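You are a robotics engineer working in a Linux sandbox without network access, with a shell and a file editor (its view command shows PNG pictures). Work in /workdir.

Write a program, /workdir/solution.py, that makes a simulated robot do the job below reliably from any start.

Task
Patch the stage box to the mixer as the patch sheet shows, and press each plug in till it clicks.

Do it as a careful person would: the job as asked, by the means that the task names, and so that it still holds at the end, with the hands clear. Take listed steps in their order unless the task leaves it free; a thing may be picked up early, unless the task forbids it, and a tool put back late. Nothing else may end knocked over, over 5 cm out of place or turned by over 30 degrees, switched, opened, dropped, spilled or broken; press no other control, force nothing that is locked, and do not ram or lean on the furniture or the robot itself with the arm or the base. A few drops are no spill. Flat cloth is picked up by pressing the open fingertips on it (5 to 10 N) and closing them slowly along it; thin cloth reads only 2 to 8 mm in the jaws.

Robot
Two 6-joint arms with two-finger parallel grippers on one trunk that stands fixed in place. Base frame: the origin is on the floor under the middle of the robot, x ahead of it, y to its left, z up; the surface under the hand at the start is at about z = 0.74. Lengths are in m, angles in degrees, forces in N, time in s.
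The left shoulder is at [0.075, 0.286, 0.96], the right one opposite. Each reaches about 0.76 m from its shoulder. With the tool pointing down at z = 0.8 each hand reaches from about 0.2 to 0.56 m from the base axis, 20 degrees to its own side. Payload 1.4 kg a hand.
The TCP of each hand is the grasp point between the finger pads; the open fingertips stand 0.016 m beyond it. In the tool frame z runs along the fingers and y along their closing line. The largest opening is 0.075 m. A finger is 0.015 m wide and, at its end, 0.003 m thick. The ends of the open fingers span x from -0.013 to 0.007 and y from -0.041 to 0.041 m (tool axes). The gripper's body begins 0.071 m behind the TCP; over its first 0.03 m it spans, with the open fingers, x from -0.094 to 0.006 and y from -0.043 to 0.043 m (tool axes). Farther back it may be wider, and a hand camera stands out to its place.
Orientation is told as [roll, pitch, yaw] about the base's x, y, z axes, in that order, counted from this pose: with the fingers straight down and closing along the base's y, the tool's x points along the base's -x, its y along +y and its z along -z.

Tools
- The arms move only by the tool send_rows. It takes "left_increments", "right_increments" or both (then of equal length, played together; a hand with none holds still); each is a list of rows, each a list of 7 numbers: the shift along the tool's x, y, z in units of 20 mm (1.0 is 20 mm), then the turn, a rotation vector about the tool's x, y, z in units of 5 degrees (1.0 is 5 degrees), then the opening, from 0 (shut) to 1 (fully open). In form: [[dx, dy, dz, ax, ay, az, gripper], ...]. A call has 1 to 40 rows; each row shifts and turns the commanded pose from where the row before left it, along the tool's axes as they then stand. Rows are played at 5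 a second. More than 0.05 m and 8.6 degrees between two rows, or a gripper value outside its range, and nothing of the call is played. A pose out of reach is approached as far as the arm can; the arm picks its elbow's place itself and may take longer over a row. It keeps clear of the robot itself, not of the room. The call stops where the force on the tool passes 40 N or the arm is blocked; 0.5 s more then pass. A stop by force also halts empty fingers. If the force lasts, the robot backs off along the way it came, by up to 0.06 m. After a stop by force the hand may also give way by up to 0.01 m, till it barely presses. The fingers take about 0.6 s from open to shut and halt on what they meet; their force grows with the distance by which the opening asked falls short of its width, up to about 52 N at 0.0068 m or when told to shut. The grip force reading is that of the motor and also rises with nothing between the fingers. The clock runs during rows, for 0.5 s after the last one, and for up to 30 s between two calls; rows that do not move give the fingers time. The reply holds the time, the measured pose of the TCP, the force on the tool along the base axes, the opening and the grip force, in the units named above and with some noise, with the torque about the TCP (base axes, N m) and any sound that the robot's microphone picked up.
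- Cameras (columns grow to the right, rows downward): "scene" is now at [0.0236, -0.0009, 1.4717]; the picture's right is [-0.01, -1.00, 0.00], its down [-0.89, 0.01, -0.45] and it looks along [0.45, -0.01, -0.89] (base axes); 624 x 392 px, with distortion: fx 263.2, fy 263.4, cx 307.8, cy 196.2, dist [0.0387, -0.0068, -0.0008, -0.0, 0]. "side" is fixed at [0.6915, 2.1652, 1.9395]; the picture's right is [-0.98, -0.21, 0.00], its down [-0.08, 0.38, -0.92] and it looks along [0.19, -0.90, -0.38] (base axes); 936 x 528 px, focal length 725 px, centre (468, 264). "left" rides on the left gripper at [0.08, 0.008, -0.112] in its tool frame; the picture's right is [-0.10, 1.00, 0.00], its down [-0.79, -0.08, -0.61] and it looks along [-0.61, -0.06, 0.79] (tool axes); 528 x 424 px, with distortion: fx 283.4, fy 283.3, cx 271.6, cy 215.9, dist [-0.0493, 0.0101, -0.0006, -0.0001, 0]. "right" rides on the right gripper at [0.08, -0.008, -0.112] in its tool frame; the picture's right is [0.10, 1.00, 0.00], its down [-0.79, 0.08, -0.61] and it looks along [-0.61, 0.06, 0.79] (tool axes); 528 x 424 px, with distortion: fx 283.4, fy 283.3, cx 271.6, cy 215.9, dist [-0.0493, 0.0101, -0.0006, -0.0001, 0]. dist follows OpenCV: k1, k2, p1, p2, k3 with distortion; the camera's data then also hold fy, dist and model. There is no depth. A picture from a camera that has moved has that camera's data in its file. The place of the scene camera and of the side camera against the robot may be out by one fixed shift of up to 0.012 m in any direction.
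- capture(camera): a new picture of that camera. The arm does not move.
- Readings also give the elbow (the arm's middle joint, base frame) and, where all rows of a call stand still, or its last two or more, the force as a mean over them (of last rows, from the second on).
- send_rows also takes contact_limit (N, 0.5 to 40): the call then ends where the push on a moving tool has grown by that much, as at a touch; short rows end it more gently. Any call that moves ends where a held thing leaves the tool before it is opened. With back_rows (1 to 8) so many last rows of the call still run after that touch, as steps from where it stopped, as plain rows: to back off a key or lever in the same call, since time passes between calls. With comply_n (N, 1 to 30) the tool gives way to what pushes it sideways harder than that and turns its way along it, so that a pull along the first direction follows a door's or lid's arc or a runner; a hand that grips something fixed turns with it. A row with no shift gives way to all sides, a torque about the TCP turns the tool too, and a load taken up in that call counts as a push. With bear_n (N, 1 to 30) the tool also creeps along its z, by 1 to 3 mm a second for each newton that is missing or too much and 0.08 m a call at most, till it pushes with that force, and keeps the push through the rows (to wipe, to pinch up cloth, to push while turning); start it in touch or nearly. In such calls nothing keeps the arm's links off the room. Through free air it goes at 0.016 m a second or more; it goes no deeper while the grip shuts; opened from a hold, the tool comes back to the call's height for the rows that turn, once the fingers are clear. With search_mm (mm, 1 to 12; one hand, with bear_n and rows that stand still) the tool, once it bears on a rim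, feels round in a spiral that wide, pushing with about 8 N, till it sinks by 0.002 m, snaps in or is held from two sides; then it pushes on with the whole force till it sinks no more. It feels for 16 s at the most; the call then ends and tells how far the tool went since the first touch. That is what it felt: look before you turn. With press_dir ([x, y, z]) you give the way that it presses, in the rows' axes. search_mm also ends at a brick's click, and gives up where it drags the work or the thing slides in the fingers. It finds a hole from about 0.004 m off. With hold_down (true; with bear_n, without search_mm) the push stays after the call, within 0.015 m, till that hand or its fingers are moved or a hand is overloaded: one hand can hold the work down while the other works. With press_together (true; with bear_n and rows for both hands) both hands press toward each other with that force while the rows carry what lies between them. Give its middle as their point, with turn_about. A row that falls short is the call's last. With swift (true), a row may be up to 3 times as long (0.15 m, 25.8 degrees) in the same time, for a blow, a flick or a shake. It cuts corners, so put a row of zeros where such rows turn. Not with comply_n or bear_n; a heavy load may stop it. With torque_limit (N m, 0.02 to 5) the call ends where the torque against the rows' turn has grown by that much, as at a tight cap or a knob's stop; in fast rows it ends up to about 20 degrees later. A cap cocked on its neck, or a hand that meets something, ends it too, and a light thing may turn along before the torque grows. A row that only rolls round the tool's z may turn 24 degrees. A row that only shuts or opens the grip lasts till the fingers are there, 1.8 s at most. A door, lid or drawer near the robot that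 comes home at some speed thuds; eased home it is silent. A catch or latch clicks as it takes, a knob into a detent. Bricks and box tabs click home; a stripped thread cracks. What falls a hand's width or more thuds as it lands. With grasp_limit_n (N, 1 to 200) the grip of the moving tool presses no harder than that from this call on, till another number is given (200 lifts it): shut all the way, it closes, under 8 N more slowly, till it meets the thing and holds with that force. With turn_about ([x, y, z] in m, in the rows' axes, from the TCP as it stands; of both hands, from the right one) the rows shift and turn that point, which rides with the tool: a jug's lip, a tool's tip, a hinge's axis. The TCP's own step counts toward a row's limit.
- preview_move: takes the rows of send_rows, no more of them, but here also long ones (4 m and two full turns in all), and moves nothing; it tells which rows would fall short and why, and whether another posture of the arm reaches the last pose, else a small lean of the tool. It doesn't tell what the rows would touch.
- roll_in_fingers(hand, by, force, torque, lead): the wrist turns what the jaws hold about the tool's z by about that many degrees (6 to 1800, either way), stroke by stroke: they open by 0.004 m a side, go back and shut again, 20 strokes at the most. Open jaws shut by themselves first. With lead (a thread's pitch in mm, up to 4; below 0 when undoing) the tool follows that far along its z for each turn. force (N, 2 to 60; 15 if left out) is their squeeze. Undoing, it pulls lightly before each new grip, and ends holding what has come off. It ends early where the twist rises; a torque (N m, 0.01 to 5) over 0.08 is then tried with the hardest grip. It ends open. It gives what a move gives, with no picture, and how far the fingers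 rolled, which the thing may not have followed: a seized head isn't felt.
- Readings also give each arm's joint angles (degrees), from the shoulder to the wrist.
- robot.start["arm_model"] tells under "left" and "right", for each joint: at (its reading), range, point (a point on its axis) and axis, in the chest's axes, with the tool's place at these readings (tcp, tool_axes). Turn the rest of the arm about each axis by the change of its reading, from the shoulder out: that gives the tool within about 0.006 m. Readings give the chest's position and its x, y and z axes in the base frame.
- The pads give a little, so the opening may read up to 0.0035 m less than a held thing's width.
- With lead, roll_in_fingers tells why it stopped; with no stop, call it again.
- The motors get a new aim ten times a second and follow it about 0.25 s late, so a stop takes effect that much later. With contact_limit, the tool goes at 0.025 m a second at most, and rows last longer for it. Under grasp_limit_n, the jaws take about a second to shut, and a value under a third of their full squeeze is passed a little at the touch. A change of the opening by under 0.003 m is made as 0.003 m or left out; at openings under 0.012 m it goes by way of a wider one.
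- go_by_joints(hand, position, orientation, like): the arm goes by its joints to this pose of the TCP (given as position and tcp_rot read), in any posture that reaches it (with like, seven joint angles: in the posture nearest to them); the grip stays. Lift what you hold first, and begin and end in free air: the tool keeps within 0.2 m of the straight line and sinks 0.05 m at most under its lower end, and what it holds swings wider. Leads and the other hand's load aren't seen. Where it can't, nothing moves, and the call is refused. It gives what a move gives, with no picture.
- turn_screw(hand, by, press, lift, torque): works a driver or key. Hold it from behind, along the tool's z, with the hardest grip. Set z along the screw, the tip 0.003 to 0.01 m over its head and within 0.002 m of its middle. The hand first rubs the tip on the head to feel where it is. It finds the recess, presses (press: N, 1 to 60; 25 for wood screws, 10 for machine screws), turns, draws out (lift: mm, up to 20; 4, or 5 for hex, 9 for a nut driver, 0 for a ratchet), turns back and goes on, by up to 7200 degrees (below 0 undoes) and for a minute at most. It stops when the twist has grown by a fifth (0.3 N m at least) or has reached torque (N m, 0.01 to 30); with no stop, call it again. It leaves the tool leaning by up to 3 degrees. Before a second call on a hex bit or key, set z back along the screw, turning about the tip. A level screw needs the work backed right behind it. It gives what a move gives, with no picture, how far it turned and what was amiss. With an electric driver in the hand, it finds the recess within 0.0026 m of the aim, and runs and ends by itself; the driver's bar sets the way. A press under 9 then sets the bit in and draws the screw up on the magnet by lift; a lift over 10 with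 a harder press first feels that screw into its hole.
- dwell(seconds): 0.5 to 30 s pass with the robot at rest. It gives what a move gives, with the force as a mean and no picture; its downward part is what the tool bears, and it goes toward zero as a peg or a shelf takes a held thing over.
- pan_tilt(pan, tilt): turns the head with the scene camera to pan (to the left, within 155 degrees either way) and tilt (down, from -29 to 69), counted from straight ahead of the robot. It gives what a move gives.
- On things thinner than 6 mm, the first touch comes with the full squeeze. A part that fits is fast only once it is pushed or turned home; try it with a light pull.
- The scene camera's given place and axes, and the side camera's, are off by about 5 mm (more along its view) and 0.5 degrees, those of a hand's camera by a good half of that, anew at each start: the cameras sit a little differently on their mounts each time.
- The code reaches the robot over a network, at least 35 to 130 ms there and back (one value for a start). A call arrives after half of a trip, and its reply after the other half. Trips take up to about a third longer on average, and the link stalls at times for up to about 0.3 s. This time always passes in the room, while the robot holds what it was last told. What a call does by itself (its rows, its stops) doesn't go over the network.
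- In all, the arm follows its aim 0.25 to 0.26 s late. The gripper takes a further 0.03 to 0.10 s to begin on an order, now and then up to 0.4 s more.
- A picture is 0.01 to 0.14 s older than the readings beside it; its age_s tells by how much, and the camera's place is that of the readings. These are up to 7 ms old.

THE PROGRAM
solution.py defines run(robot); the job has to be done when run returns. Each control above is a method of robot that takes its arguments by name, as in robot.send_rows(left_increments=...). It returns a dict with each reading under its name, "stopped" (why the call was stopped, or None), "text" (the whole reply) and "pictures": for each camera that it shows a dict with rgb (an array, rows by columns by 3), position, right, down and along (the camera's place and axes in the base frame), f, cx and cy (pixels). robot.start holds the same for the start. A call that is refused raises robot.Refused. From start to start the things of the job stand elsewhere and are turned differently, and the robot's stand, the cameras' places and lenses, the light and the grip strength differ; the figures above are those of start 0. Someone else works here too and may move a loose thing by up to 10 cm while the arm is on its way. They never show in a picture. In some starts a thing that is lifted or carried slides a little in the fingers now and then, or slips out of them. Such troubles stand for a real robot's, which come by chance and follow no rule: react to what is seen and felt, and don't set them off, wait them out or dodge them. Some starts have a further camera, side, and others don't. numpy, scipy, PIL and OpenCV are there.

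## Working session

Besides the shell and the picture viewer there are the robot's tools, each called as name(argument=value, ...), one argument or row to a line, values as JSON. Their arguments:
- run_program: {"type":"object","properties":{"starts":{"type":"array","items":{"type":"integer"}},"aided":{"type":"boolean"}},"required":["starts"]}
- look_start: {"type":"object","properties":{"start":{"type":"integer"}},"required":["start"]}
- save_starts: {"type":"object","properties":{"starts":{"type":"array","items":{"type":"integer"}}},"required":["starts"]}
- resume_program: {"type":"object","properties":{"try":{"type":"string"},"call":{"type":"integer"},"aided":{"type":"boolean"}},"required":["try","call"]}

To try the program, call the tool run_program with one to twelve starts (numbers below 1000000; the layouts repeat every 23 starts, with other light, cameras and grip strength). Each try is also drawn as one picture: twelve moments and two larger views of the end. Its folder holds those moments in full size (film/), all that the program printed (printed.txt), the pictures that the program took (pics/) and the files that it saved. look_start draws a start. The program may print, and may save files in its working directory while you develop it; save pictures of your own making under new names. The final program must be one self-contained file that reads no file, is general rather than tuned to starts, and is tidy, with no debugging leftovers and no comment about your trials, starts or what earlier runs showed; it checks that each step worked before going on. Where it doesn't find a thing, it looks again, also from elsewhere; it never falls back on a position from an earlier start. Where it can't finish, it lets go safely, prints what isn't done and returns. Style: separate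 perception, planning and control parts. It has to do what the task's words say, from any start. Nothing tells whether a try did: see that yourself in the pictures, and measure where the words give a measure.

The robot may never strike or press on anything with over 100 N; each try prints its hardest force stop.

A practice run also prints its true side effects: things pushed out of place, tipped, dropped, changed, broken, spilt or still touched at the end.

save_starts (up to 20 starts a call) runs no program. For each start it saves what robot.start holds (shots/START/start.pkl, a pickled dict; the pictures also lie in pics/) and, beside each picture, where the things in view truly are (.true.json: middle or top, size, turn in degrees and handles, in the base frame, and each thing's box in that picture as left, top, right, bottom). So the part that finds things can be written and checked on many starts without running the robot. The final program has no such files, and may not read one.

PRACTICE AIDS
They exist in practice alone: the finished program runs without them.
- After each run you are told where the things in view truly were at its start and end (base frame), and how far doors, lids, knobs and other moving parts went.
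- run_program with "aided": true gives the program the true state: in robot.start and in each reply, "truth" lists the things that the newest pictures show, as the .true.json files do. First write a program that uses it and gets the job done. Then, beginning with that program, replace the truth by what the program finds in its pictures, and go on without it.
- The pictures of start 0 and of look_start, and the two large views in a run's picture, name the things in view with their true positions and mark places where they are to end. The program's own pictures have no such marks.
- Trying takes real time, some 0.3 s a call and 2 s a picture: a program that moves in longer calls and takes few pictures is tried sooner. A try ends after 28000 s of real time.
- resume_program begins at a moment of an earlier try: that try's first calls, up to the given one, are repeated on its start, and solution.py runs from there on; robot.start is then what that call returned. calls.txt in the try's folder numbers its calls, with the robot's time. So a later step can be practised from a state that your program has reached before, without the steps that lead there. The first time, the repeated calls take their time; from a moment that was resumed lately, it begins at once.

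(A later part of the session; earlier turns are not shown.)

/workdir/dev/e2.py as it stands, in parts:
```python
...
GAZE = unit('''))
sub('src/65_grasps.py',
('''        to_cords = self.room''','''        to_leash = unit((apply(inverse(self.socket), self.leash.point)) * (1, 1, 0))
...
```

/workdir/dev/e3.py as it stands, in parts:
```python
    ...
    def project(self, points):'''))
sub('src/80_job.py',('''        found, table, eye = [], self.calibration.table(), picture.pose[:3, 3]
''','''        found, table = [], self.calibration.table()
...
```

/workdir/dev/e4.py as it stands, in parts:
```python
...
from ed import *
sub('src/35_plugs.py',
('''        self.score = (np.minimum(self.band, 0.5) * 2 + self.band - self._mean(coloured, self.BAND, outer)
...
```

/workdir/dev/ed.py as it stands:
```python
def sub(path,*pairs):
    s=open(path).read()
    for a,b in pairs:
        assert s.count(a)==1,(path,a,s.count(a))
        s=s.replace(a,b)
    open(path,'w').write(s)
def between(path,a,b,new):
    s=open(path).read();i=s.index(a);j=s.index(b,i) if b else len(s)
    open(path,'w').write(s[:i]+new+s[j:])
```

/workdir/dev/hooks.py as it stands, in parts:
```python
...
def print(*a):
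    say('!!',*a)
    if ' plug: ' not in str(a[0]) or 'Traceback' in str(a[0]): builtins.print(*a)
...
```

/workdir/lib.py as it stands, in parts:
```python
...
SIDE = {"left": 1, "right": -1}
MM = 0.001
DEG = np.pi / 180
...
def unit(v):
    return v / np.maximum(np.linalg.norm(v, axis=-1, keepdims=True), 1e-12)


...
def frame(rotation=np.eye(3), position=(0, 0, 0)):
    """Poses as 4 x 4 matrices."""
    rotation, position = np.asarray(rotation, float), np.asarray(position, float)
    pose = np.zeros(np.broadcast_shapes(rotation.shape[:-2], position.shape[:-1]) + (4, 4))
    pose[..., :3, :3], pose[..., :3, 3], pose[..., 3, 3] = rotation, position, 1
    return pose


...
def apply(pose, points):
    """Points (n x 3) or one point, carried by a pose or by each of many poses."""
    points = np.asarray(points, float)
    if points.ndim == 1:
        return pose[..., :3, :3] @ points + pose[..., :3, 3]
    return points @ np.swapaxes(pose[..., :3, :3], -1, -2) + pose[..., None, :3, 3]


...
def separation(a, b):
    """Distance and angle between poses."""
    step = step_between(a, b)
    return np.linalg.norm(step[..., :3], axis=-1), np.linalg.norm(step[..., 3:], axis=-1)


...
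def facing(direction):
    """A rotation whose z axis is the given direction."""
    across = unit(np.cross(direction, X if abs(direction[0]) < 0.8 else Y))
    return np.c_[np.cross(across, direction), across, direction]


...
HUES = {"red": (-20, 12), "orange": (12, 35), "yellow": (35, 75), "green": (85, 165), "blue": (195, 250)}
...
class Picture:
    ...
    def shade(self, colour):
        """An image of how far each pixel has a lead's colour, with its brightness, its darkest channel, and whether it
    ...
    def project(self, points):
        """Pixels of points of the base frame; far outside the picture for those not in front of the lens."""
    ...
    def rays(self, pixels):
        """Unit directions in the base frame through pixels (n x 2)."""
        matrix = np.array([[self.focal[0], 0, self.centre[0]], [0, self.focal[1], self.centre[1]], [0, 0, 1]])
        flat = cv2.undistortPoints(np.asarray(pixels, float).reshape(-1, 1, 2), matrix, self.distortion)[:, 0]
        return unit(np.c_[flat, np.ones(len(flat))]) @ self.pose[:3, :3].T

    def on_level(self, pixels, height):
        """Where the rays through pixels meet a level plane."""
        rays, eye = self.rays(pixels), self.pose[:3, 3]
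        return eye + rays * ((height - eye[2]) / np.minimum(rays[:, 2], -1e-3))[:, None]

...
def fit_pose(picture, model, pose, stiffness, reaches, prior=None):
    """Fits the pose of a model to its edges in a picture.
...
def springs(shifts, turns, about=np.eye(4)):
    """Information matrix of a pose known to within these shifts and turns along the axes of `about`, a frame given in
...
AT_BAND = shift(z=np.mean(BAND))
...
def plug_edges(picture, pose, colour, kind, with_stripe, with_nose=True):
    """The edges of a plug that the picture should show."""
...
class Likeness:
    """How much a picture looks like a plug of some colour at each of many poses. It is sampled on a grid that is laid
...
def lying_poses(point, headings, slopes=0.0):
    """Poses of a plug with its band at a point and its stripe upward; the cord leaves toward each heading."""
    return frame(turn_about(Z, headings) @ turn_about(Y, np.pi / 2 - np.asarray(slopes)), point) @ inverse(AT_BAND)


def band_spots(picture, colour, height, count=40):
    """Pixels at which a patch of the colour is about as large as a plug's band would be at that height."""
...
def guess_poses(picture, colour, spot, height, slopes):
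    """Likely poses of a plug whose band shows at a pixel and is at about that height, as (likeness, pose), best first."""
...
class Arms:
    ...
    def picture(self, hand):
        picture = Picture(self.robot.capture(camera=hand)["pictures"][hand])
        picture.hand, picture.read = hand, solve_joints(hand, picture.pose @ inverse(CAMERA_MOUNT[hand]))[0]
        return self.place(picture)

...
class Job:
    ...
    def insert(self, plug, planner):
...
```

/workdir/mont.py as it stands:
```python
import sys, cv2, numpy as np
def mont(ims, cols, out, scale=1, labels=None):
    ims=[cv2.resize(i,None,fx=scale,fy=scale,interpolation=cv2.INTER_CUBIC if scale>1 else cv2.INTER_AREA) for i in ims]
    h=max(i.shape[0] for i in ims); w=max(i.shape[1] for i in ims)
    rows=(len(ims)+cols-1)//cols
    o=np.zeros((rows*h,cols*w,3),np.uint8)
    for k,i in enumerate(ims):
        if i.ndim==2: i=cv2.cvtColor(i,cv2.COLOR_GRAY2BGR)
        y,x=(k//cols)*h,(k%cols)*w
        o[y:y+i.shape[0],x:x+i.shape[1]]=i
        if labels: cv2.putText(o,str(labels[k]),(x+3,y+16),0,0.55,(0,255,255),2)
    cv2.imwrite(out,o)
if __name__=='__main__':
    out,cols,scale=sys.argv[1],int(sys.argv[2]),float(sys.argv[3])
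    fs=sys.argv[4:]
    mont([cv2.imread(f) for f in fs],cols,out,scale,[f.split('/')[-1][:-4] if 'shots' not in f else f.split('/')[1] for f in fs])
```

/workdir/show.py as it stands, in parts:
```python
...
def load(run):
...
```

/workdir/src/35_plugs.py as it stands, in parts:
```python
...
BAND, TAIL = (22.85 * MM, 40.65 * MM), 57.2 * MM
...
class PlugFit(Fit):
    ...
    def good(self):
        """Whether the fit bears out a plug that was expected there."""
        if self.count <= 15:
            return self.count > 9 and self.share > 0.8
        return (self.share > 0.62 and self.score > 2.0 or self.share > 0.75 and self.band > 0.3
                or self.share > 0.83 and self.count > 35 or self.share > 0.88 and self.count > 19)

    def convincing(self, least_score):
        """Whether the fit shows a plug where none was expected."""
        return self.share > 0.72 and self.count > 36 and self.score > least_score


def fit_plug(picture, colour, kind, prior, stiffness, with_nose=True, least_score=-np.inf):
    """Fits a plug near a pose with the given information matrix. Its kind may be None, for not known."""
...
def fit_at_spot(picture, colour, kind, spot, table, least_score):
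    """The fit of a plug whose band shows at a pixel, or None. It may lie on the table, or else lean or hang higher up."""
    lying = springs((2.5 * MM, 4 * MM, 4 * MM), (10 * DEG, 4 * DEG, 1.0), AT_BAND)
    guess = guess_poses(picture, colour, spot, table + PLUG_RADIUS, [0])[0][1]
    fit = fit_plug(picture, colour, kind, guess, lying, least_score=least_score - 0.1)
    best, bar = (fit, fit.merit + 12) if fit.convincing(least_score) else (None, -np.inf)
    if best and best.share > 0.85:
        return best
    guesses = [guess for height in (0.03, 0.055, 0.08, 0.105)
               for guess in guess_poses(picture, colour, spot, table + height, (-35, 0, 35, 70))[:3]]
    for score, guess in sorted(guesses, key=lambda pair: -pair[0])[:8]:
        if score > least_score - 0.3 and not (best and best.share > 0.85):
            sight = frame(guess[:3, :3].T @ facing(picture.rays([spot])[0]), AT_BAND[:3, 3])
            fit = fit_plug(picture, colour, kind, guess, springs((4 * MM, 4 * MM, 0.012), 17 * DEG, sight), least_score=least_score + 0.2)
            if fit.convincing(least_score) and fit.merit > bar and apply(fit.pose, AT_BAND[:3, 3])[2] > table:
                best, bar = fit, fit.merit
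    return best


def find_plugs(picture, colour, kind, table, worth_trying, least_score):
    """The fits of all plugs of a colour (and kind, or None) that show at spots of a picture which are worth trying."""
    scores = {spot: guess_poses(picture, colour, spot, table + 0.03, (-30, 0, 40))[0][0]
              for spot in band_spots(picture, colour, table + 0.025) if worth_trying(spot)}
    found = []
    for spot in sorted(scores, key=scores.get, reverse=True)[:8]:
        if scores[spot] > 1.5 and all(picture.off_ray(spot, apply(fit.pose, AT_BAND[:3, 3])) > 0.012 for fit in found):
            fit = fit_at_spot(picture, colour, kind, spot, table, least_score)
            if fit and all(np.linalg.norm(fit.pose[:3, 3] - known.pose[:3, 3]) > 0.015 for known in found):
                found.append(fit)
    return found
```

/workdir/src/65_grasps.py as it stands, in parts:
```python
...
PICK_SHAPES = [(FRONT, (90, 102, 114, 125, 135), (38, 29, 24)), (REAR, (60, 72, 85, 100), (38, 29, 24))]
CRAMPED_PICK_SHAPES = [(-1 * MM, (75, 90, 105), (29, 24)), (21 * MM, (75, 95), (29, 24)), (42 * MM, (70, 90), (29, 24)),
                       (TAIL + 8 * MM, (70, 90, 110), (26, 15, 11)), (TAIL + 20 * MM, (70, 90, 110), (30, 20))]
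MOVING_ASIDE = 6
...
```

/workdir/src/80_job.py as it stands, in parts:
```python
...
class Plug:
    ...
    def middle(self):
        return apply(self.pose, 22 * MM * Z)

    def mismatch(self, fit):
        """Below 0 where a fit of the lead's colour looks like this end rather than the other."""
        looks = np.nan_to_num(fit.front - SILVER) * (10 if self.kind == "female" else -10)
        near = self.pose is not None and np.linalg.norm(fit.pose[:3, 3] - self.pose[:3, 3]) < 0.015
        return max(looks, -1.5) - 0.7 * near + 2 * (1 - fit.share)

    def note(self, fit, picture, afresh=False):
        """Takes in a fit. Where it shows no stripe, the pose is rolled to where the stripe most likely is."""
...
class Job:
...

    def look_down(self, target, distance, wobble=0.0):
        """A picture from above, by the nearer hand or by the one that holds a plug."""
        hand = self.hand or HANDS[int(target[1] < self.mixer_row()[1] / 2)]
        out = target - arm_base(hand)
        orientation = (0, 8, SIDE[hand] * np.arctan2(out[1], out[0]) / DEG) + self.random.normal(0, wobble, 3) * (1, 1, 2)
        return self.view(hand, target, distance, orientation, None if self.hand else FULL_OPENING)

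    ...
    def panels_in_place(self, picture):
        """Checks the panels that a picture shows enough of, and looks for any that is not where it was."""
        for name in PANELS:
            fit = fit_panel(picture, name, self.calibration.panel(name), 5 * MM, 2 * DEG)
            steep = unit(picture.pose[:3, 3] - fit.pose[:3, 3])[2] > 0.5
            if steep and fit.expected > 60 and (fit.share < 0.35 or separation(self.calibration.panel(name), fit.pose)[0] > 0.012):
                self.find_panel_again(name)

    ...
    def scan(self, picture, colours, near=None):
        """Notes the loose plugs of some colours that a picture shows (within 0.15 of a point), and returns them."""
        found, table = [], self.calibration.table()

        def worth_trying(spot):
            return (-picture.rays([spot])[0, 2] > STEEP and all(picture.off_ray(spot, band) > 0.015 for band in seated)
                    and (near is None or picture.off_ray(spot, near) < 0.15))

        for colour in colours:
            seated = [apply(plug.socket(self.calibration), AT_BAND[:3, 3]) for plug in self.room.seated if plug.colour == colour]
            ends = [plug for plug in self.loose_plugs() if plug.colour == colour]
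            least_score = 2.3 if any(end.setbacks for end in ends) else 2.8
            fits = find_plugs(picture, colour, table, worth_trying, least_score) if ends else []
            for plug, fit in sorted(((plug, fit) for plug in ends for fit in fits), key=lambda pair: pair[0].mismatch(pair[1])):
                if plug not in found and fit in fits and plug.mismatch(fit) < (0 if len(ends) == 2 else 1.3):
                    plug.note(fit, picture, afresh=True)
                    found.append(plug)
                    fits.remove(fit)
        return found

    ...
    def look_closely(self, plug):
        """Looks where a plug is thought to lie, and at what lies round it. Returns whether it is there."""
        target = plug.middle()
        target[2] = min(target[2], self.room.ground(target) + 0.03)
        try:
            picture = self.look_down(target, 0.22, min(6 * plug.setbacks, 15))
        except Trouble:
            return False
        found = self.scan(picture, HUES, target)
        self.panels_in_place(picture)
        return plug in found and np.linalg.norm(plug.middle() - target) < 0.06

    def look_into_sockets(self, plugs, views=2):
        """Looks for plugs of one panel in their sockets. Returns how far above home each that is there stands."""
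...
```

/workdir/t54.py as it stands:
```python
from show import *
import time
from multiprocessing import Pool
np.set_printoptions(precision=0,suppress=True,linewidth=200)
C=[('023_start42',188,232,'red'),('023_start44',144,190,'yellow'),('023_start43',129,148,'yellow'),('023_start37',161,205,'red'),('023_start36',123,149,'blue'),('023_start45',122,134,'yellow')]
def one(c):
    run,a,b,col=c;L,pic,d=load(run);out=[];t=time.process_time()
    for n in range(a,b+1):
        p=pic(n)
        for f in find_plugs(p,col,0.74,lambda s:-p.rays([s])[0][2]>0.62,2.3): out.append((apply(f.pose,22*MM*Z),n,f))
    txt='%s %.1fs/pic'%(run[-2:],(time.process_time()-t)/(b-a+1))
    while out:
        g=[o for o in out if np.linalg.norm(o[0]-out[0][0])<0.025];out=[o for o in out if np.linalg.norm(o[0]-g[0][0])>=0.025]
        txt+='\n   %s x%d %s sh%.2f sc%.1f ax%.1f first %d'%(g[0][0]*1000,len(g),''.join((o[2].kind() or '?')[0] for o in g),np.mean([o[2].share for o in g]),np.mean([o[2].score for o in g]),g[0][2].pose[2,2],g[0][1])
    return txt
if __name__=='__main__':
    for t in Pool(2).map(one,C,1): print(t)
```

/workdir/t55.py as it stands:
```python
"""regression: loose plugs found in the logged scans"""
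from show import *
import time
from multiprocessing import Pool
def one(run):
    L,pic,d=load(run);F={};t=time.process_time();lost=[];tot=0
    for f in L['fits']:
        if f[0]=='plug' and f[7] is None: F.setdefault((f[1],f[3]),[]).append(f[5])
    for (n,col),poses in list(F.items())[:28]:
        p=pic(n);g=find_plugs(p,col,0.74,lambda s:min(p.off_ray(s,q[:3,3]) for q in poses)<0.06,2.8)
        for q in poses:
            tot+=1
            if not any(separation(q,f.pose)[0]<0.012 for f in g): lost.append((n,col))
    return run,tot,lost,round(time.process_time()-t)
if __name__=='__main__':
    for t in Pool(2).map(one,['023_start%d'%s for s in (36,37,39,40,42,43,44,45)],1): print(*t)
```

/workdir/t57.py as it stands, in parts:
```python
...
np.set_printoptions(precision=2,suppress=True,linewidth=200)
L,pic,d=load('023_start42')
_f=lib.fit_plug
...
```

View /workdir/v/a.png

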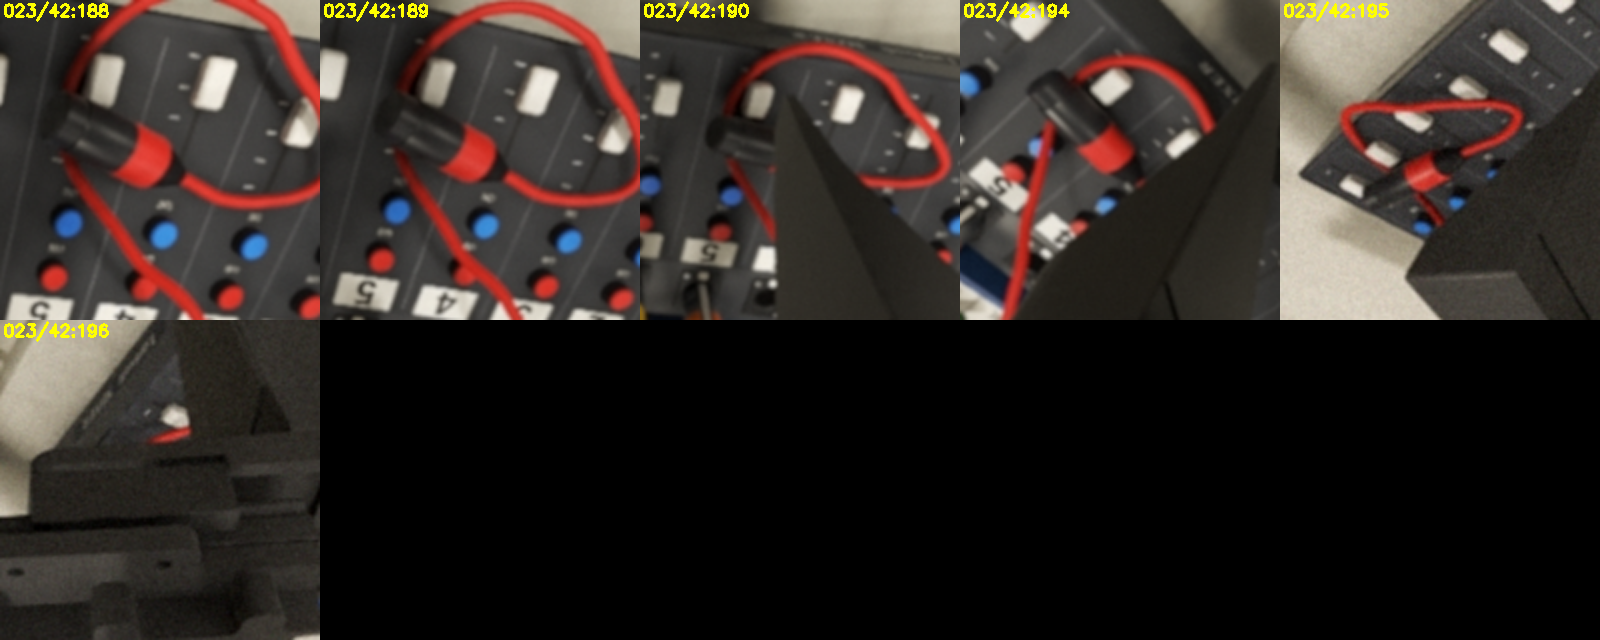

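```bash
cd /workdir && cat > t58.py <<'EOF'
from show import *
import lib,time
np.set_printoptions(precision=2,suppress=True,linewidth=200)
L,pic,d=load('023_start42');p=pic(188)
print(band_spots(p,'red',0.765))
m=p.shade('red')[...,0]
im=np.hstack([p.rgb[30:140,330:470],np.repeat((m[30:140,330:470]*255).astype(np.uint8)[...,None],3,2)])
im=cv2.resize(im,None,fx=5,fy=5,interpolation=cv2.INTER_NEAREST)
for (s,g),c in zip(guess_poses(p,'red',(388,79),0.795,(-35,0,35))[:6],[(0,255,0),(0,255,255),(255,255,0),(255,0,255),(255,255,255),(0,0,255)]):
    q=(p.project(apply(g,np.array([[0,0,0.032],[0,0,0.066]])))-(330,30))*5
    cv2.line(im,*[tuple(x.astype(int)) for x in q],c,1);print(s,np.arctan2(g[1,2],g[0,2])/DEG)
cv2.imwrite('v/a.png',im[...,::-1])
EOF
python3 t58.py
```

```text
[(388, 79), (293, 134), (388, 140), (340, 138), (413, 206), (469, 153), (508, 158), (429, 148), (436, 201), (441, 0), (379, 0), (444, 233), (431, 100), (479, 83), (448, 100), (352, 88), (416, 94), (431, 188), (464, 36), (466, 96), (402, 146), (380, 127), (443, 221), (362, 102), (424, 177), (479, 65), (455, 19), (366, 16), (354, 31), (412, 158), (480, 47), (432, 226), (375, 90), (389, 62), (405, 81), (376, 111)]
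3.6742521848165146 -15.000000000000002
3.2609880162362495 -75.00000000000003
2.8983980021479985 75.0
2.4678009881500063 180.0
2.343107890795395 -135.0
```

View /workdir/v/a.png

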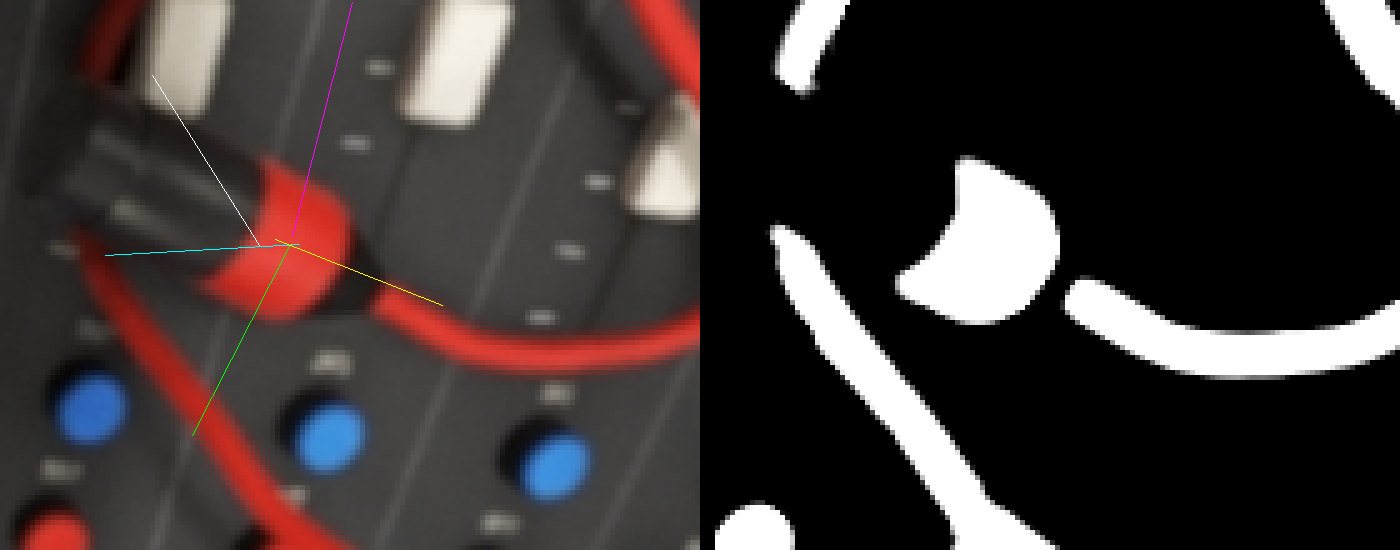

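```bash
cd /workdir && sed -n 150,250p src/20_picture.py; cat > t59.py <<'EOF'
from show import *
import lib,time
np.set_printoptions(precision=2,suppress=True,linewidth=200)
L,pic,d=load('023_start42')
ims=[]
for n,spot in ((188,(388,79)),(199,(355,175))):
  p=pic(n);out=[]
  for z in (0.78,0.795,0.81,0.825):
   for h in (-80,-68,-56):
    for sl in (-30,-15,0,15):
      g=lying_poses(p.on_level([spot],z+6*MM)[0],h*DEG,sl*DEG);side=unit(np.cross(g[:3,2],-p.rays([spot])[0]));g[:3,3]-=7*MM*np.cross(side,g[:3,2])
      f=fit_pose(p,lambda at:plug_edges(p,at,'red','female',False),g,springs(8*MM,17*DEG,AT_BAND),(6,4,3,2,2),g);out.append(f)
  out.sort(key=lambda f:-f.merit)
  for f in out[:4]:
    K=Likeness(p,f.pose[None],'red');print(n,apply(f.pose,AT_BAND[:3,3])*1000,f.pose[:3,2],'sh%.2f n%.0f'%(f.share,f.count),K.score,K.band)
  x,y=spot;im=cv2.resize(p.rgb[y-50:y+50,x-70:x+50],None,fx=6,fy=6)
  for q in p.project(apply(out[0].pose,plug_edges(p,out[0].pose,'red','female',False)[:,:3])): cv2.circle(im,tuple(((q-(x-70,y-50)+.5)*6).astype(int)),2,(0,255,0),-1)
  ims.append(im)
cv2.imwrite('v/a.png',np.hstack(ims)[...,::-1])
EOF
python3 t59.py
```

```text
    pixels = picture.project(points)
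    tangent = unit(picture.project(points + 1e-4 * edges[:, 3:6] @ pose[:3, :3].T) - pixels)
    normal = np.c_[tangent[:, 1], -tangent[:, 0]]
    brighter = picture.project(points + 1e-4 * edges[:, 6:9] @ pose[:3, :3].T) - pixels
    normal *= np.where((brighter * normal).sum(1) < 0, -1, 1)[:, None]
    offsets = np.arange(-reach - 1.5, reach + 1.51, 0.5)
    line = pixels[:, None] + offsets[:, None] * normal[:, None]
    light = sum(picture.sample(line + k * tangent[:, None], method=cv2.INTER_CUBIC) for k in (-0.7, 0.7)) / 2
    profile = (light * edges[:, None, 9:12]).sum(-1)
    slope, offsets = profile[:, 2:] - profile[:, :-2], offsets[1:-1]
    slope = np.where(edges[:, 13:14] > 0, np.abs(slope), slope)
    contrast = slope / np.sqrt(np.maximum(light.max(-1)[:, 1:-1], 0) + 0.02)
    peak = (slope[:, 1:-1] >= slope[:, :-2]) & (slope[:, 1:-1] > slope[:, 2:])
    merit = peak * np.minimum(contrast[:, 1:-1], 0.25) * np.exp(-(offsets[1:-1] / reach) ** 2)
    rows, best = np.arange(len(edges)), merit.argmax(1) + 1
    before, at, after = (slope[rows, best + k] for k in (-1, 0, 1))
    found = offsets[best] + 0.25 * (before - after) / np.minimum(before - 2 * at + after, -1e-9)
    weight = np.clip((contrast[rows, best] - 0.02) / 0.08, 0, 1) * (merit.max(1) > 0)
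    return normal, found, weight * edges[:, 12] * picture.inside(pixels, reach + 2)


class Fit:
    """A fitted pose, its information matrix (for a shift and a turn in its own axes), and how many of the model's
    edges in view were found."""

    def __init__(self, pose, information, count, expected):
        self.pose, self.information, self.count, self.expected = pose, information, count, expected
        self.share = count / max(expected, 1)
        self.merit = count - 0.6 * (expected - count)

    def covariance(self):
        return np.linalg.inv(self.information + np.diag([1.0] * 3 + [0.1] * 3))


def fit_pose(picture, model, pose, stiffness, reaches, prior=None):
    """Fits the pose of a model to its edges in a picture.

    `model(pose)` gives the edges to look for. The pose is drawn toward `prior` (else toward where it starts) with the
    information matrix `stiffness`. Bright areas spread a little in a picture, which is fitted too.
    """
    prior = pose if prior is None else prior
    usual_spread = spread = 0.1
    for reach in reaches:
        edges = model(pose)
        if len(edges) < 12:
            return Fit(pose, np.zeros((6, 6)), 0.0, 0.0)
        normal, found, weight = find_edges(picture, pose, edges, reach)
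        target = picture.project(apply(pose, edges[:, :3])) + found[:, None] * normal
        signed = 1.0 * (edges[:, 13] == 0)
        for _ in range(3):
            points = apply(pose, edges[:, :3])
            pixels = picture.project(points + 1e-5 * np.r_[np.zeros((1, 3)), pose[:3, :3].T][:, None])
            error = ((pixels[0] - target) * normal).sum(1) - spread * signed
            slope = ((pixels[1:] - pixels[0]) * normal).sum(2).T / 1e-5
            jacobian = np.c_[slope, np.cross(edges[:, :3], slope), -signed]
            trust = weight / (1 + (error / (0.15 + 0.15 * reach)) ** 2) / 0.4 ** 2
            data = jacobian.T @ (jacobian * trust[:, None]) + np.diag([0] * 6 + [0.15 ** -2])
            pull = jacobian.T @ (error * trust) + np.r_[stiffness @ step_between(prior, pose),
                                                        (spread - usual_spread) * 0.15 ** -2]
            step = -np.linalg.solve(data + np.pad(stiffness, (0, 1)), pull)
            pose, spread = pose @ step_pose(step[:6]), spread + step[6]
    matched = edges[(weight > 0.2 * edges[:, 12]) & (np.abs(error) < 0.9), 12].sum()
    return Fit(pose, data[:6, :6] - np.outer(data[6, :6], data[6, :6]) / data[6, 6], matched, edges[:, 12].sum())


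def springs(shifts, turns, about=np.eye(4)):
    """Information matrix of a pose known to within these shifts and turns along the axes of `about`, a frame given in
    the pose's own frame."""
    back = about[:3, :3].T
    carry = np.zeros((6, 6))
    carry[:3, :3] = carry[3:, 3:] = back
    carry[:3, 3:] = back @ np.cross(np.eye(3), about[:3, 3]).T
    spreads = np.r_[np.broadcast_to(shifts, 3), np.broadcast_to(turns, 3)]
    return carry.T @ np.diag(spreads ** -2.0) @ carry


def finger_edges():
    """The outline of the fully open fingers as the hand's own camera sees it."""
    edges = Edges()
    for side in (-1, 1):
        end, tip, kink, shoulder, back, root = (np.array([
            (7, 1, 14.5), (7, 2.5, 16), (7, 7.5, -12.3), (7, 21.8, -46.5), (-18.6, 0, -1), (-45, 1.8, -30.4)
        ]) * MM + FULL_OPENING / 2 * Y) * (1, side, 1)
        edges.add(end, Y, Z, weight=3)
        for a, b, outward in ((tip, kink, 1), (kink, shoulder, 1), (back, root, -1)):
            edges.add_line(a + 0.1 * (b - a), b - 0.1 * (b - a), 3 * MM, outward * side * Y)
    return edges.table()


def fit_mount(hand, pictures):
    """Fits the camera's pose on its gripper to the open fingers, in the mean of some pictures."""
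    mean = copy(pictures[0])
    mean.light, mean.pose = np.mean([picture.light for picture in pictures], 0), CAMERA_MOUNT[hand]
    edges, stiffness = finger_edges(), springs(5 * MM, 0.25 * DEG, mean.pose)
    starts = mean.pose @ frame(position=box_corners(*[(-4 * MM, 4 * MM)] * 3)) @ inverse(mean.pose)
    return max((fit_pose(mean, lambda _: edges, start, stiffness, (12, 8, 5, 3, 2, 2), np.eye(4)) for start in starts),
               key=lambda fit: fit.count)


188 [ 368.95 -207.18  792.35] [-0.07 -0.98  0.19] sh0.38 n23 [2.46] [1.]
188 [ 370.47 -203.09  783.27] [-0.08 -0.97  0.24] sh0.37 n23 [2.08] [1.]
188 [ 371.72 -204.67  792.61] [ 0.57 -0.78  0.25] sh0.37 n23 [2.11] [0.95]
188 [ 366.93 -203.93  799.6 ] [ 0.66 -0.65 -0.39] sh0.36 n23 [2.65] [0.93]
199 [ 367.75 -203.21  796.93] [ 0.47 -0.74 -0.48] sh0.40 n25 [2.77] [0.9]
199 [ 373.09 -199.41  780.53] [ 0.5  -0.82  0.29] sh0.39 n24 [1.43] [0.91]
199 [ 371.48 -204.56  792.32] [ 0.57 -0.8   0.19] sh0.39 n24 [1.37] [0.91]
199 [ 367.89 -205.59  799.05] [ 0.28 -0.86 -0.42] sh0.38 n24 [3.05] [0.92]
```

View /workdir/v/a.png

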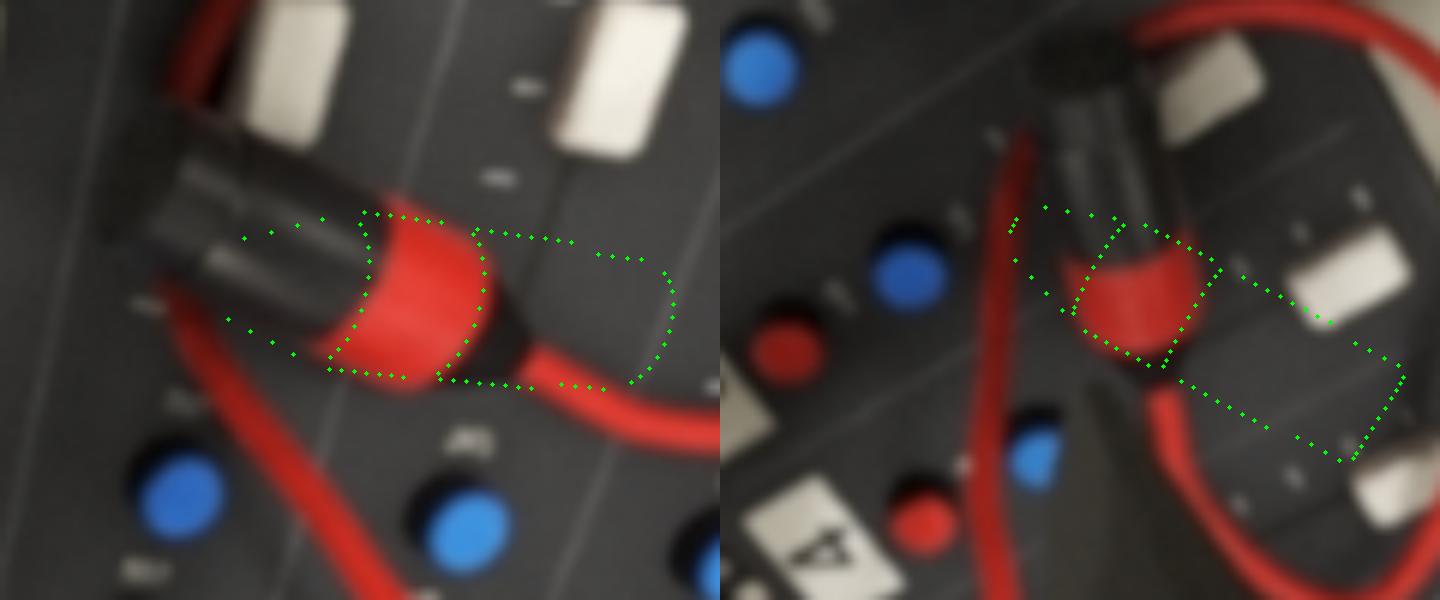

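```bash
cd /workdir && sed -i 's/for h in (-80,-68,-56)/for h in (60,72,84)/' t59.py && python3 t59.py
```

```text
188 [ 364.56 -216.55  815.24] [ 0.33  0.9  -0.28] sh0.76 n47 [2.9] [1.]
188 [ 365.29 -214.43  810.41] [ 0.33  0.91 -0.26] sh0.75 n46 [2.86] [1.]
188 [ 363.67 -218.53  819.99] [ 0.33  0.89 -0.31] sh0.75 n46 [2.81] [1.]
188 [ 363.58 -218.79  820.75] [ 0.33  0.89 -0.31] sh0.73 n45 [2.78] [1.]
199 [ 363.61 -222.38  823.27] [ 0.31  0.9  -0.31] sh0.67 n40 [2.27] [1.]
199 [ 363.23 -224.82  828.23] [ 0.32  0.89 -0.32] sh0.65 n39 [2.24] [1.]
199 [ 365.95 -214.2   807.82] [ 0.33  0.91 -0.26] sh0.65 n39 [2.2] [1.]
199 [ 366.04 -214.33  808.07] [ 0.33  0.91 -0.26] sh0.65 n39 [2.14] [1.]
```

View /workdir/v/a.png

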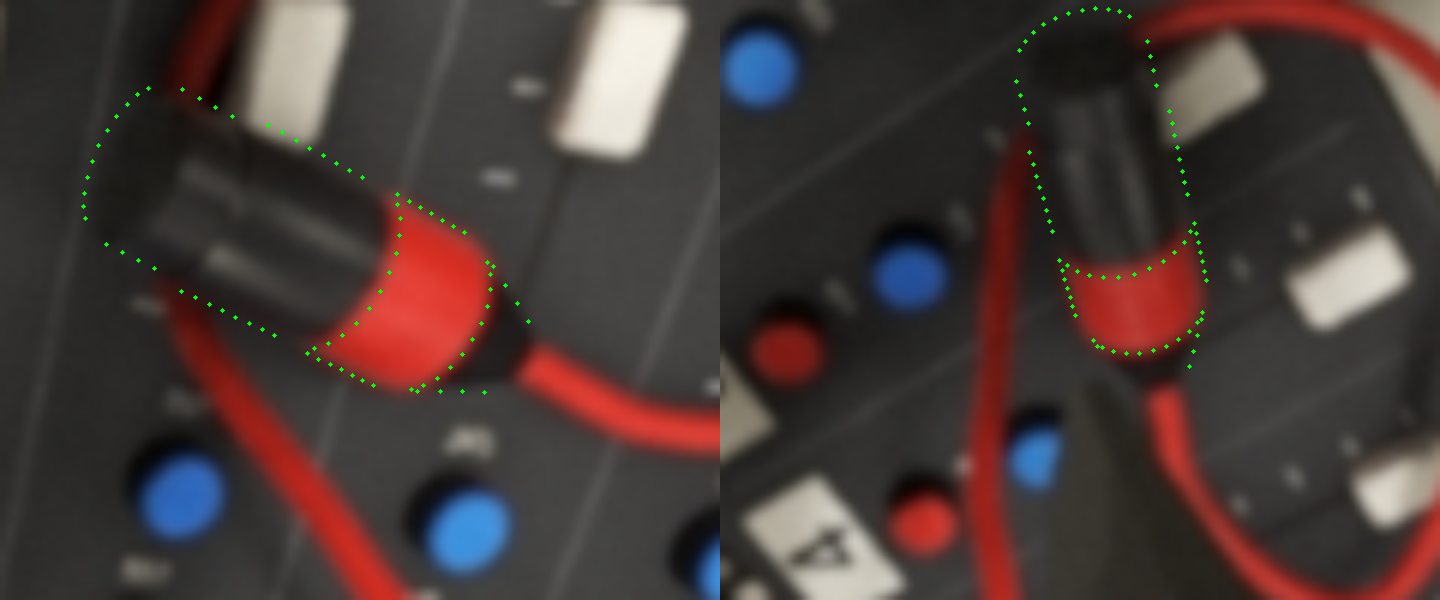

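```bash
cd /workdir && cat > e1.py <<'EOF'
import sys;sys.path.insert(0,'dev')
from ed import *
p='src/35_plugs.py'
between(p,'    guesses = [guess for height in (0.03','def find_plugs(','''    def leeway(pose):
        return springs((4 * MM, 4 * MM, 0.012), 17 * DEG, frame(pose[:3, :3].T @ facing(picture.rays([spot])[0]), AT_BAND[:3, 3]))

    def edges(pose):
        return plug_edges(picture, pose, colour, kind or "female", False)

    trials = [(score, fit_pose(picture, edges, guess, leeway(guess), (6, 4, 3, 2))) for height in (0.03, 0.055, 0.08, 0.105)
              for score, guess in guess_poses(picture, colour, spot, table + height, (-35, 0, 35, 70))[:4] if score > least_score - 0.5]
    for score, trial in sorted(trials, key=lambda pair: -pair[0] - pair[1].count / 8)[:4]:
        if trial.count > 18 and not (best and best.share > 0.85):
            fit = fit_plug(picture, colour, kind, trial.pose, leeway(trial.pose), least_score=least_score)
            if fit.convincing(least_score) and fit.merit > bar and apply(fit.pose, AT_BAND[:3, 3])[2] > table:
                best, bar = fit, fit.merit
    return best


''')
sub(p,('''    if best and best.share > 0.85:
        return best
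''','''    if best and best.share > 0.85:
        return best

'''),("return self.share > 0.72 and self.count > 36 and self.score > least_score","return self.count > 36 and (self.share > 0.72 and self.score > least_score or self.share > 0.6 and self.band > 0.93)"))
EOF
cat dev/ed.py; python3 e1.py && python3 build.py && sed -n '/^def fit_at_spot/,/^def find_plugs/p' src/35_plugs.py | head -14; python3 t57.py; sed -i 's/find_plugs(p,col,0.74/find_plugs(p,col,None,0.74/' t54.py t55.py; python3 t54.py; python3 t55.py
```

```text
def sub(path,*pairs):
    s=open(path).read()
    for a,b in pairs:
        assert s.count(a)==1,(path,a,s.count(a))
        s=s.replace(a,b)
    open(path,'w').write(s)
def between(path,a,b,new):
    s=open(path).read();i=s.index(a);j=s.index(b,i) if b else len(s)
    open(path,'w').write(s[:i]+new+s[j:])
def fit_at_spot(picture, colour, kind, spot, table, least_score):
    """The fit of a plug whose band shows at a pixel, or None. It may lie on the table, or else lean or hang higher up."""
    lying = springs((2.5 * MM, 4 * MM, 4 * MM), (10 * DEG, 4 * DEG, 1.0), AT_BAND)
    guess = guess_poses(picture, colour, spot, table + PLUG_RADIUS, [0])[0][1]
    fit = fit_plug(picture, colour, kind, guess, lying, least_score=least_score - 0.1)
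    best, bar = (fit, fit.merit + 12) if fit.convincing(least_score) else (None, -np.inf)
    if best and best.share > 0.85:
        return best

    def leeway(pose):
        return springs((4 * MM, 4 * MM, 0.012), 17 * DEG, frame(pose[:3, :3].T @ facing(picture.rays([spot])[0]), AT_BAND[:3, 3]))

    def edges(pose):
        return plug_edges(picture, pose, colour, kind or "female", False)
188
  h-75 z748 -> h-70 sl-0.06 [ 371.41 -186.54  748.33] sh0.24 n15 sc2.8 m-14 st0
  h70 z808 -> h70 sl-0.28 [ 364.57 -216.3   814.87] sh0.74 n46 sc2.9 m36 st0
  h70 z816 -> h70 sl-0.29 [ 364.29 -217.05  816.61] sh0.74 n46 sc2.9 m36 st0
  h70 z790 -> h70 sl-0.25 [ 365.56 -213.92  809.38] sh0.71 n44 sc2.9 m33 st0
  h-15 z793 -> h-17 sl0.21 [ 372.6  -201.73  787.22] sh0.37 n34 sc2.9 m-1 st1
0.737864077669903 1.175386667251587
199
  h-75 z748 -> h-61 sl-0.06 [ 376.57 -182.06  749.55] sh0.32 n20 sc1.6 m-6 st0
  h69 z795 -> h70 sl-0.23 [ 367.16 -209.78  799.62] sh0.64 n39 sc2.2 m26 st0
  h21 z821 -> h24 sl-0.38 [ 361.05 -222.29  825.85] sh0.49 n27 sc2.0 m10 st1
  h-5 z820 -> h-3 sl-0.21 [ 363.4  -216.85  817.82] sh0.26 n23 sc2.6 m-17 st1
  h67 z779 -> h69 sl-0.19 [ 368.92 -202.79  786.58] sh0.63 n38 sc2.1 m25 st0
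0.6435643564356436 1.1938519477844238
42 4.8s/pic
   [ 481. -147.  813.] x9 fffffffff sh0.78 sc2.9 ax1.0 first 188
   [ 361. -225.  818.] x10 ffffffffff sh0.72 sc2.7 ax-0.3 first 188
   [ 342. -163.  840.] x4 mmfm sh0.70 sc-0.5 ax0.7 first 190
   [ 473. -166.  832.] x3 fff sh0.75 sc3.2 ax1.0 first 191
   [ 366. -118.  827.] x1 m sh0.81 sc0.0 ax0.7 first 195
   [ 374. -136.  794.] x1 m sh0.79 sc0.1 ax0.6 first 204
   [ 347. -237.  838.] x1 f sh0.75 sc2.4 ax-0.3 first 226
44 4.1s/pic
   [490.  61. 752.] x9 fmmmmmfmm sh0.81 sc3.2 ax1.0 first 144
   [483.  72. 775.] x10 mmmmmmmfmf sh0.81 sc2.7 ax1.0 first 145
   [466.  69. 808.] x5 fmmmf sh0.79 sc2.8 ax1.0 first 149
   [630. -26. 750.] x1 m sh0.68 sc3.0 ax-0.1 first 149
   [547. -33. 818.] x3 mmm sh0.79 sc2.9 ax1.0 first 158
   [603. -89. 767.] x2 ff sh0.69 sc1.5 ax-0.2 first 168
   [590.  17. 776.] x1 m sh0.85 sc-0.2 ax0.7 first 179
   [498. -12. 870.] x1 f sh0.71 sc-1.2 ax-0.6 first 183
43 1.5s/pic
   [ 483. -120.  808.] x4 ffmm sh0.86 sc3.8 ax0.5 first 132
   [ 547. -118.  794.] x1 m sh0.94 sc2.5 ax0.6 first 132
   [553. -73. 815.] x2 ff sh0.92 sc3.9 ax1.0 first 139
   [ 531. -174.  749.] x1 f sh0.79 sc2.5 ax0.2 first 143
37 3.5s/pic
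   [445.   8. 820.] x6 mmmfff sh0.77 sc2.2 ax1.0 first 162
   [457.  -2. 800.] x2 ff sh0.73 sc2.8 ax1.0 first 190
36 6.0s/pic
   [506.  -2. 776.] x1 f sh0.66 sc1.6 ax-0.0 first 123
   [511.  11. 811.] x2 ff sh0.77 sc2.7 ax1.0 first 124
   [381.  42. 811.] x5 fffff sh0.85 sc2.9 ax1.0 first 127
45 0.8s/pic
   [503.  27. 809.] x2 ff sh0.88 sc3.0 ax1.0 first 130
   [537. 159. 749.] x2 mm sh0.77 sc3.4 ax-0.0 first 130
023_start36 42 [(164, 'green')] 10
023_start37 39 [(177, 'red')] 14
023_start39 36 [] 10
023_start40 36 [] 8
023_start42 34 [(83, 'blue'), (83, 'blue')] 9
023_start43 38 [(143, 'yellow'), (147, 'yellow')] 9
023_start44 45 [(111, 'yellow'), (147, 'yellow'), (151, 'yellow')] 15
023_start45 33 [] 12
```

```bash
cd /workdir && cat > e1.py <<'EOF'
import sys;sys.path.insert(0,'dev')
from ed import *
p='src/35_plugs.py'
sub(p,("return self.count > 36 and (self.share > 0.72 and self.score > least_score or self.share > 0.6 and self.band > 0.93)",
"""return self.count > 36 and (self.share > 0.72 and self.score > least_score
                                    or self.share > 0.6 and self.band > 0.93 and self.score > least_score - 0.3)"""),
("""            if fit and all(np.linalg.norm(fit.pose[:3, 3] - known.pose[:3, 3]) > 0.015 for known in found):
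                found.append(fit)
""","""            if fit and worth_trying(picture.project(apply(fit.pose, AT_BAND[:3, 3]))):
                found += [fit] if all(separation(fit.pose, known.pose)[0] > 0.015 for known in found) else []
"""))
p='src/80_job.py'
sub(p,("""            fits = find_plugs(picture, colour, table, worth_trying, least_score) if ends else []
""","""            fits = find_plugs(picture, colour, None if ends[1:] else ends[0].kind, table, worth_trying, least_score) if ends else []
"""),
("plug.mismatch(fit) < (0 if len(ends) == 2 else 1.3):","(plug.mismatch(fit) < 0 or len(ends) == 1):"),
("""        try:
            picture = self.look_down(target, 0.22, min(6 * plug.setbacks, 15))
        except Trouble:
            return False
        found = self.scan(picture, HUES, target)
        self.panels_in_place(picture)
        return plug in found and np.linalg.norm(plug.middle() - target) < 0.06
""","""        try:
            picture = self.look_down(target, 0.22, min(6 * plug.setbacks, 15), 35 * (abs(plug.pose[2, 2]) > 0.8))
        except Trouble:
            return False
        found = self.scan(picture, HUES, target)
        if plug not in found:
            fit = fit_plug(picture, plug.colour, plug.kind, plug.pose, springs(0.012, 10 * DEG, AT_BAND))
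            if fit.good() and fit.count > 30 and fit.score > 2:
                plug.note(fit, picture, afresh=True)
                found.append(plug)
        self.panels_in_place(picture)
        return plug in found and np.linalg.norm(plug.middle() - target) < 0.06
"""),
("def look_down(self, target, distance, wobble=0.0):","def look_down(self, target, distance, wobble=0.0, slant=0.0):"),
("orientation = (0, 8, SIDE[hand]","orientation = (0, 8 - slant, SIDE[hand]"))
p='src/65_grasps.py'
sub(p,("""(42 * MM, (70, 90), (29, 24)),
                       (TAIL + 8 * MM, (70, 90, 110), (26, 15, 11)), (TAIL + 20 * MM, (70, 90, 110), (30, 20))]""",
"""(42 * MM, (25, 45, 70, 90), (29, 24)),
                       (TAIL + 8 * MM, (30, 50, 70, 90, 110), (26, 15, 11)), (TAIL + 20 * MM, (45, 70, 90, 110), (30, 20))]"""))
EOF
python3 e1.py && python3 build.py && python3 t52.py 3 | tail -12 && python3 build.py dev/hooks.py && cp -r src src_026; cat tab.sh bad.sh
```

```text
278 56
 3 x0.46
bF 1.9 H1 r45 0.4 15 h[-0.4 -0.4  0.8] A[46 12 75] M[35 10 92] V[41 12 89] v0/20
gF 3.3 H2 r45 0.1 -15 h[-0.9 -0.2  0.3] A[ 47 -33  75] M[ 42 -10  97] V[ 44 -26  91] v1/6
oF 2.6 H1 r45 0.5 30 h[-0.5 -0.4  0.8] A[43 13 75] M[31 16 87] V[38 12 91] v2/0
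oM 4.8 H1 r32 0.0 -15 h[-0.7 -0.5  0.6] A[ 58 -17  85] M[39  1 93] V[ 48 -13  96] v1/0
yF 2.8 H1 r32 1.2 0 h[-0.8 -0.2  0.6] A[48 28 75] M[33 19 93] V[38 10 89] v1/23
rF 3.8 H1 l45 0.6 -45 h[-0.5  0.3  0.8] A[ 43 -25  75] M[ 30 -18  95] V[ 34 -24  89] v1/38
rM 2.3 H1 l45 0.0 0 h[-0.6  0.4  0.7] A[58  5 85] M[36 -2 95] V[46  6 95] v2/0
yM 2.0 H1 r32 0.3 0 h[-0.5 -0.5  0.7] A[58 -4 85] M[41  2 96] V[48 -2 94] v1/1
gM 1.9 H1 l32 0.3 0 h[-0.7  0.4  0.7] A[ 58 -12  85] M[ 39 -10  97] V[44 -2 94] v1/0
bM 2.2 H1 r32 0.3 0 h[-0.7 -0.5  0.5] A[58  1 85] M[37  8 98] V[46 -1 95] v1/1 43s
#!/bin/bash
# tab.sh RUN: compact story of each start
for d in runs/$1_start*; do r=$(basename $d); echo "${r#*start}: $(./seq.sh $r 90000 | sed -E 's/@[0-9]+\[[^]]*\]//; s/\{p[0-9]+ L[0-9]+ ([^}]*)\}/{\1}/g; s/ P H I t snap ?$//; s/\{[^}]*held up\}/!h/g; s/\{is nowhere[^}]*\}/!n/g; s/\{[^}]*did not get[^}]*\}/!g/g; s/\{[^}]*not where\}/!w/g; s/\{is not in[^}]*\}/!e/g; s/\{[^}]*missed[^}]*\}/!m/g; s/\{does not go in\}/!i/g;s/\{[^}]*no longer[^}]*\}/!l/g;s/\{no hand[^}]*\}/!c/g; s/\{[^}]*\}/!?/g; s/snap/./g; s/ //g; s/^(..)(.+)$/\1:\2/' | cut -c1-${2:-32} | head -${3:-12} | tr '\n' ' ')"; done
#!/bin/bash
# bad.sh RUN width starts...: only the plugs that had trouble
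r=$1;w=$2;shift;shift
for s in "$@"; do echo "== $s $(./seq.sh ${r}_start$s 90000 | grep -o '^[a-z][FM]' | tr '\n' ' ')"; ./seq.sh ${r}_start$s 90000 | grep -vE '\] P (H )+I t snap $|^$|^INSPECT.*SEATED' | sed 's/ arm was held up/ HELD/g' | cut -c1-$w | head -${N:-5}; done
```

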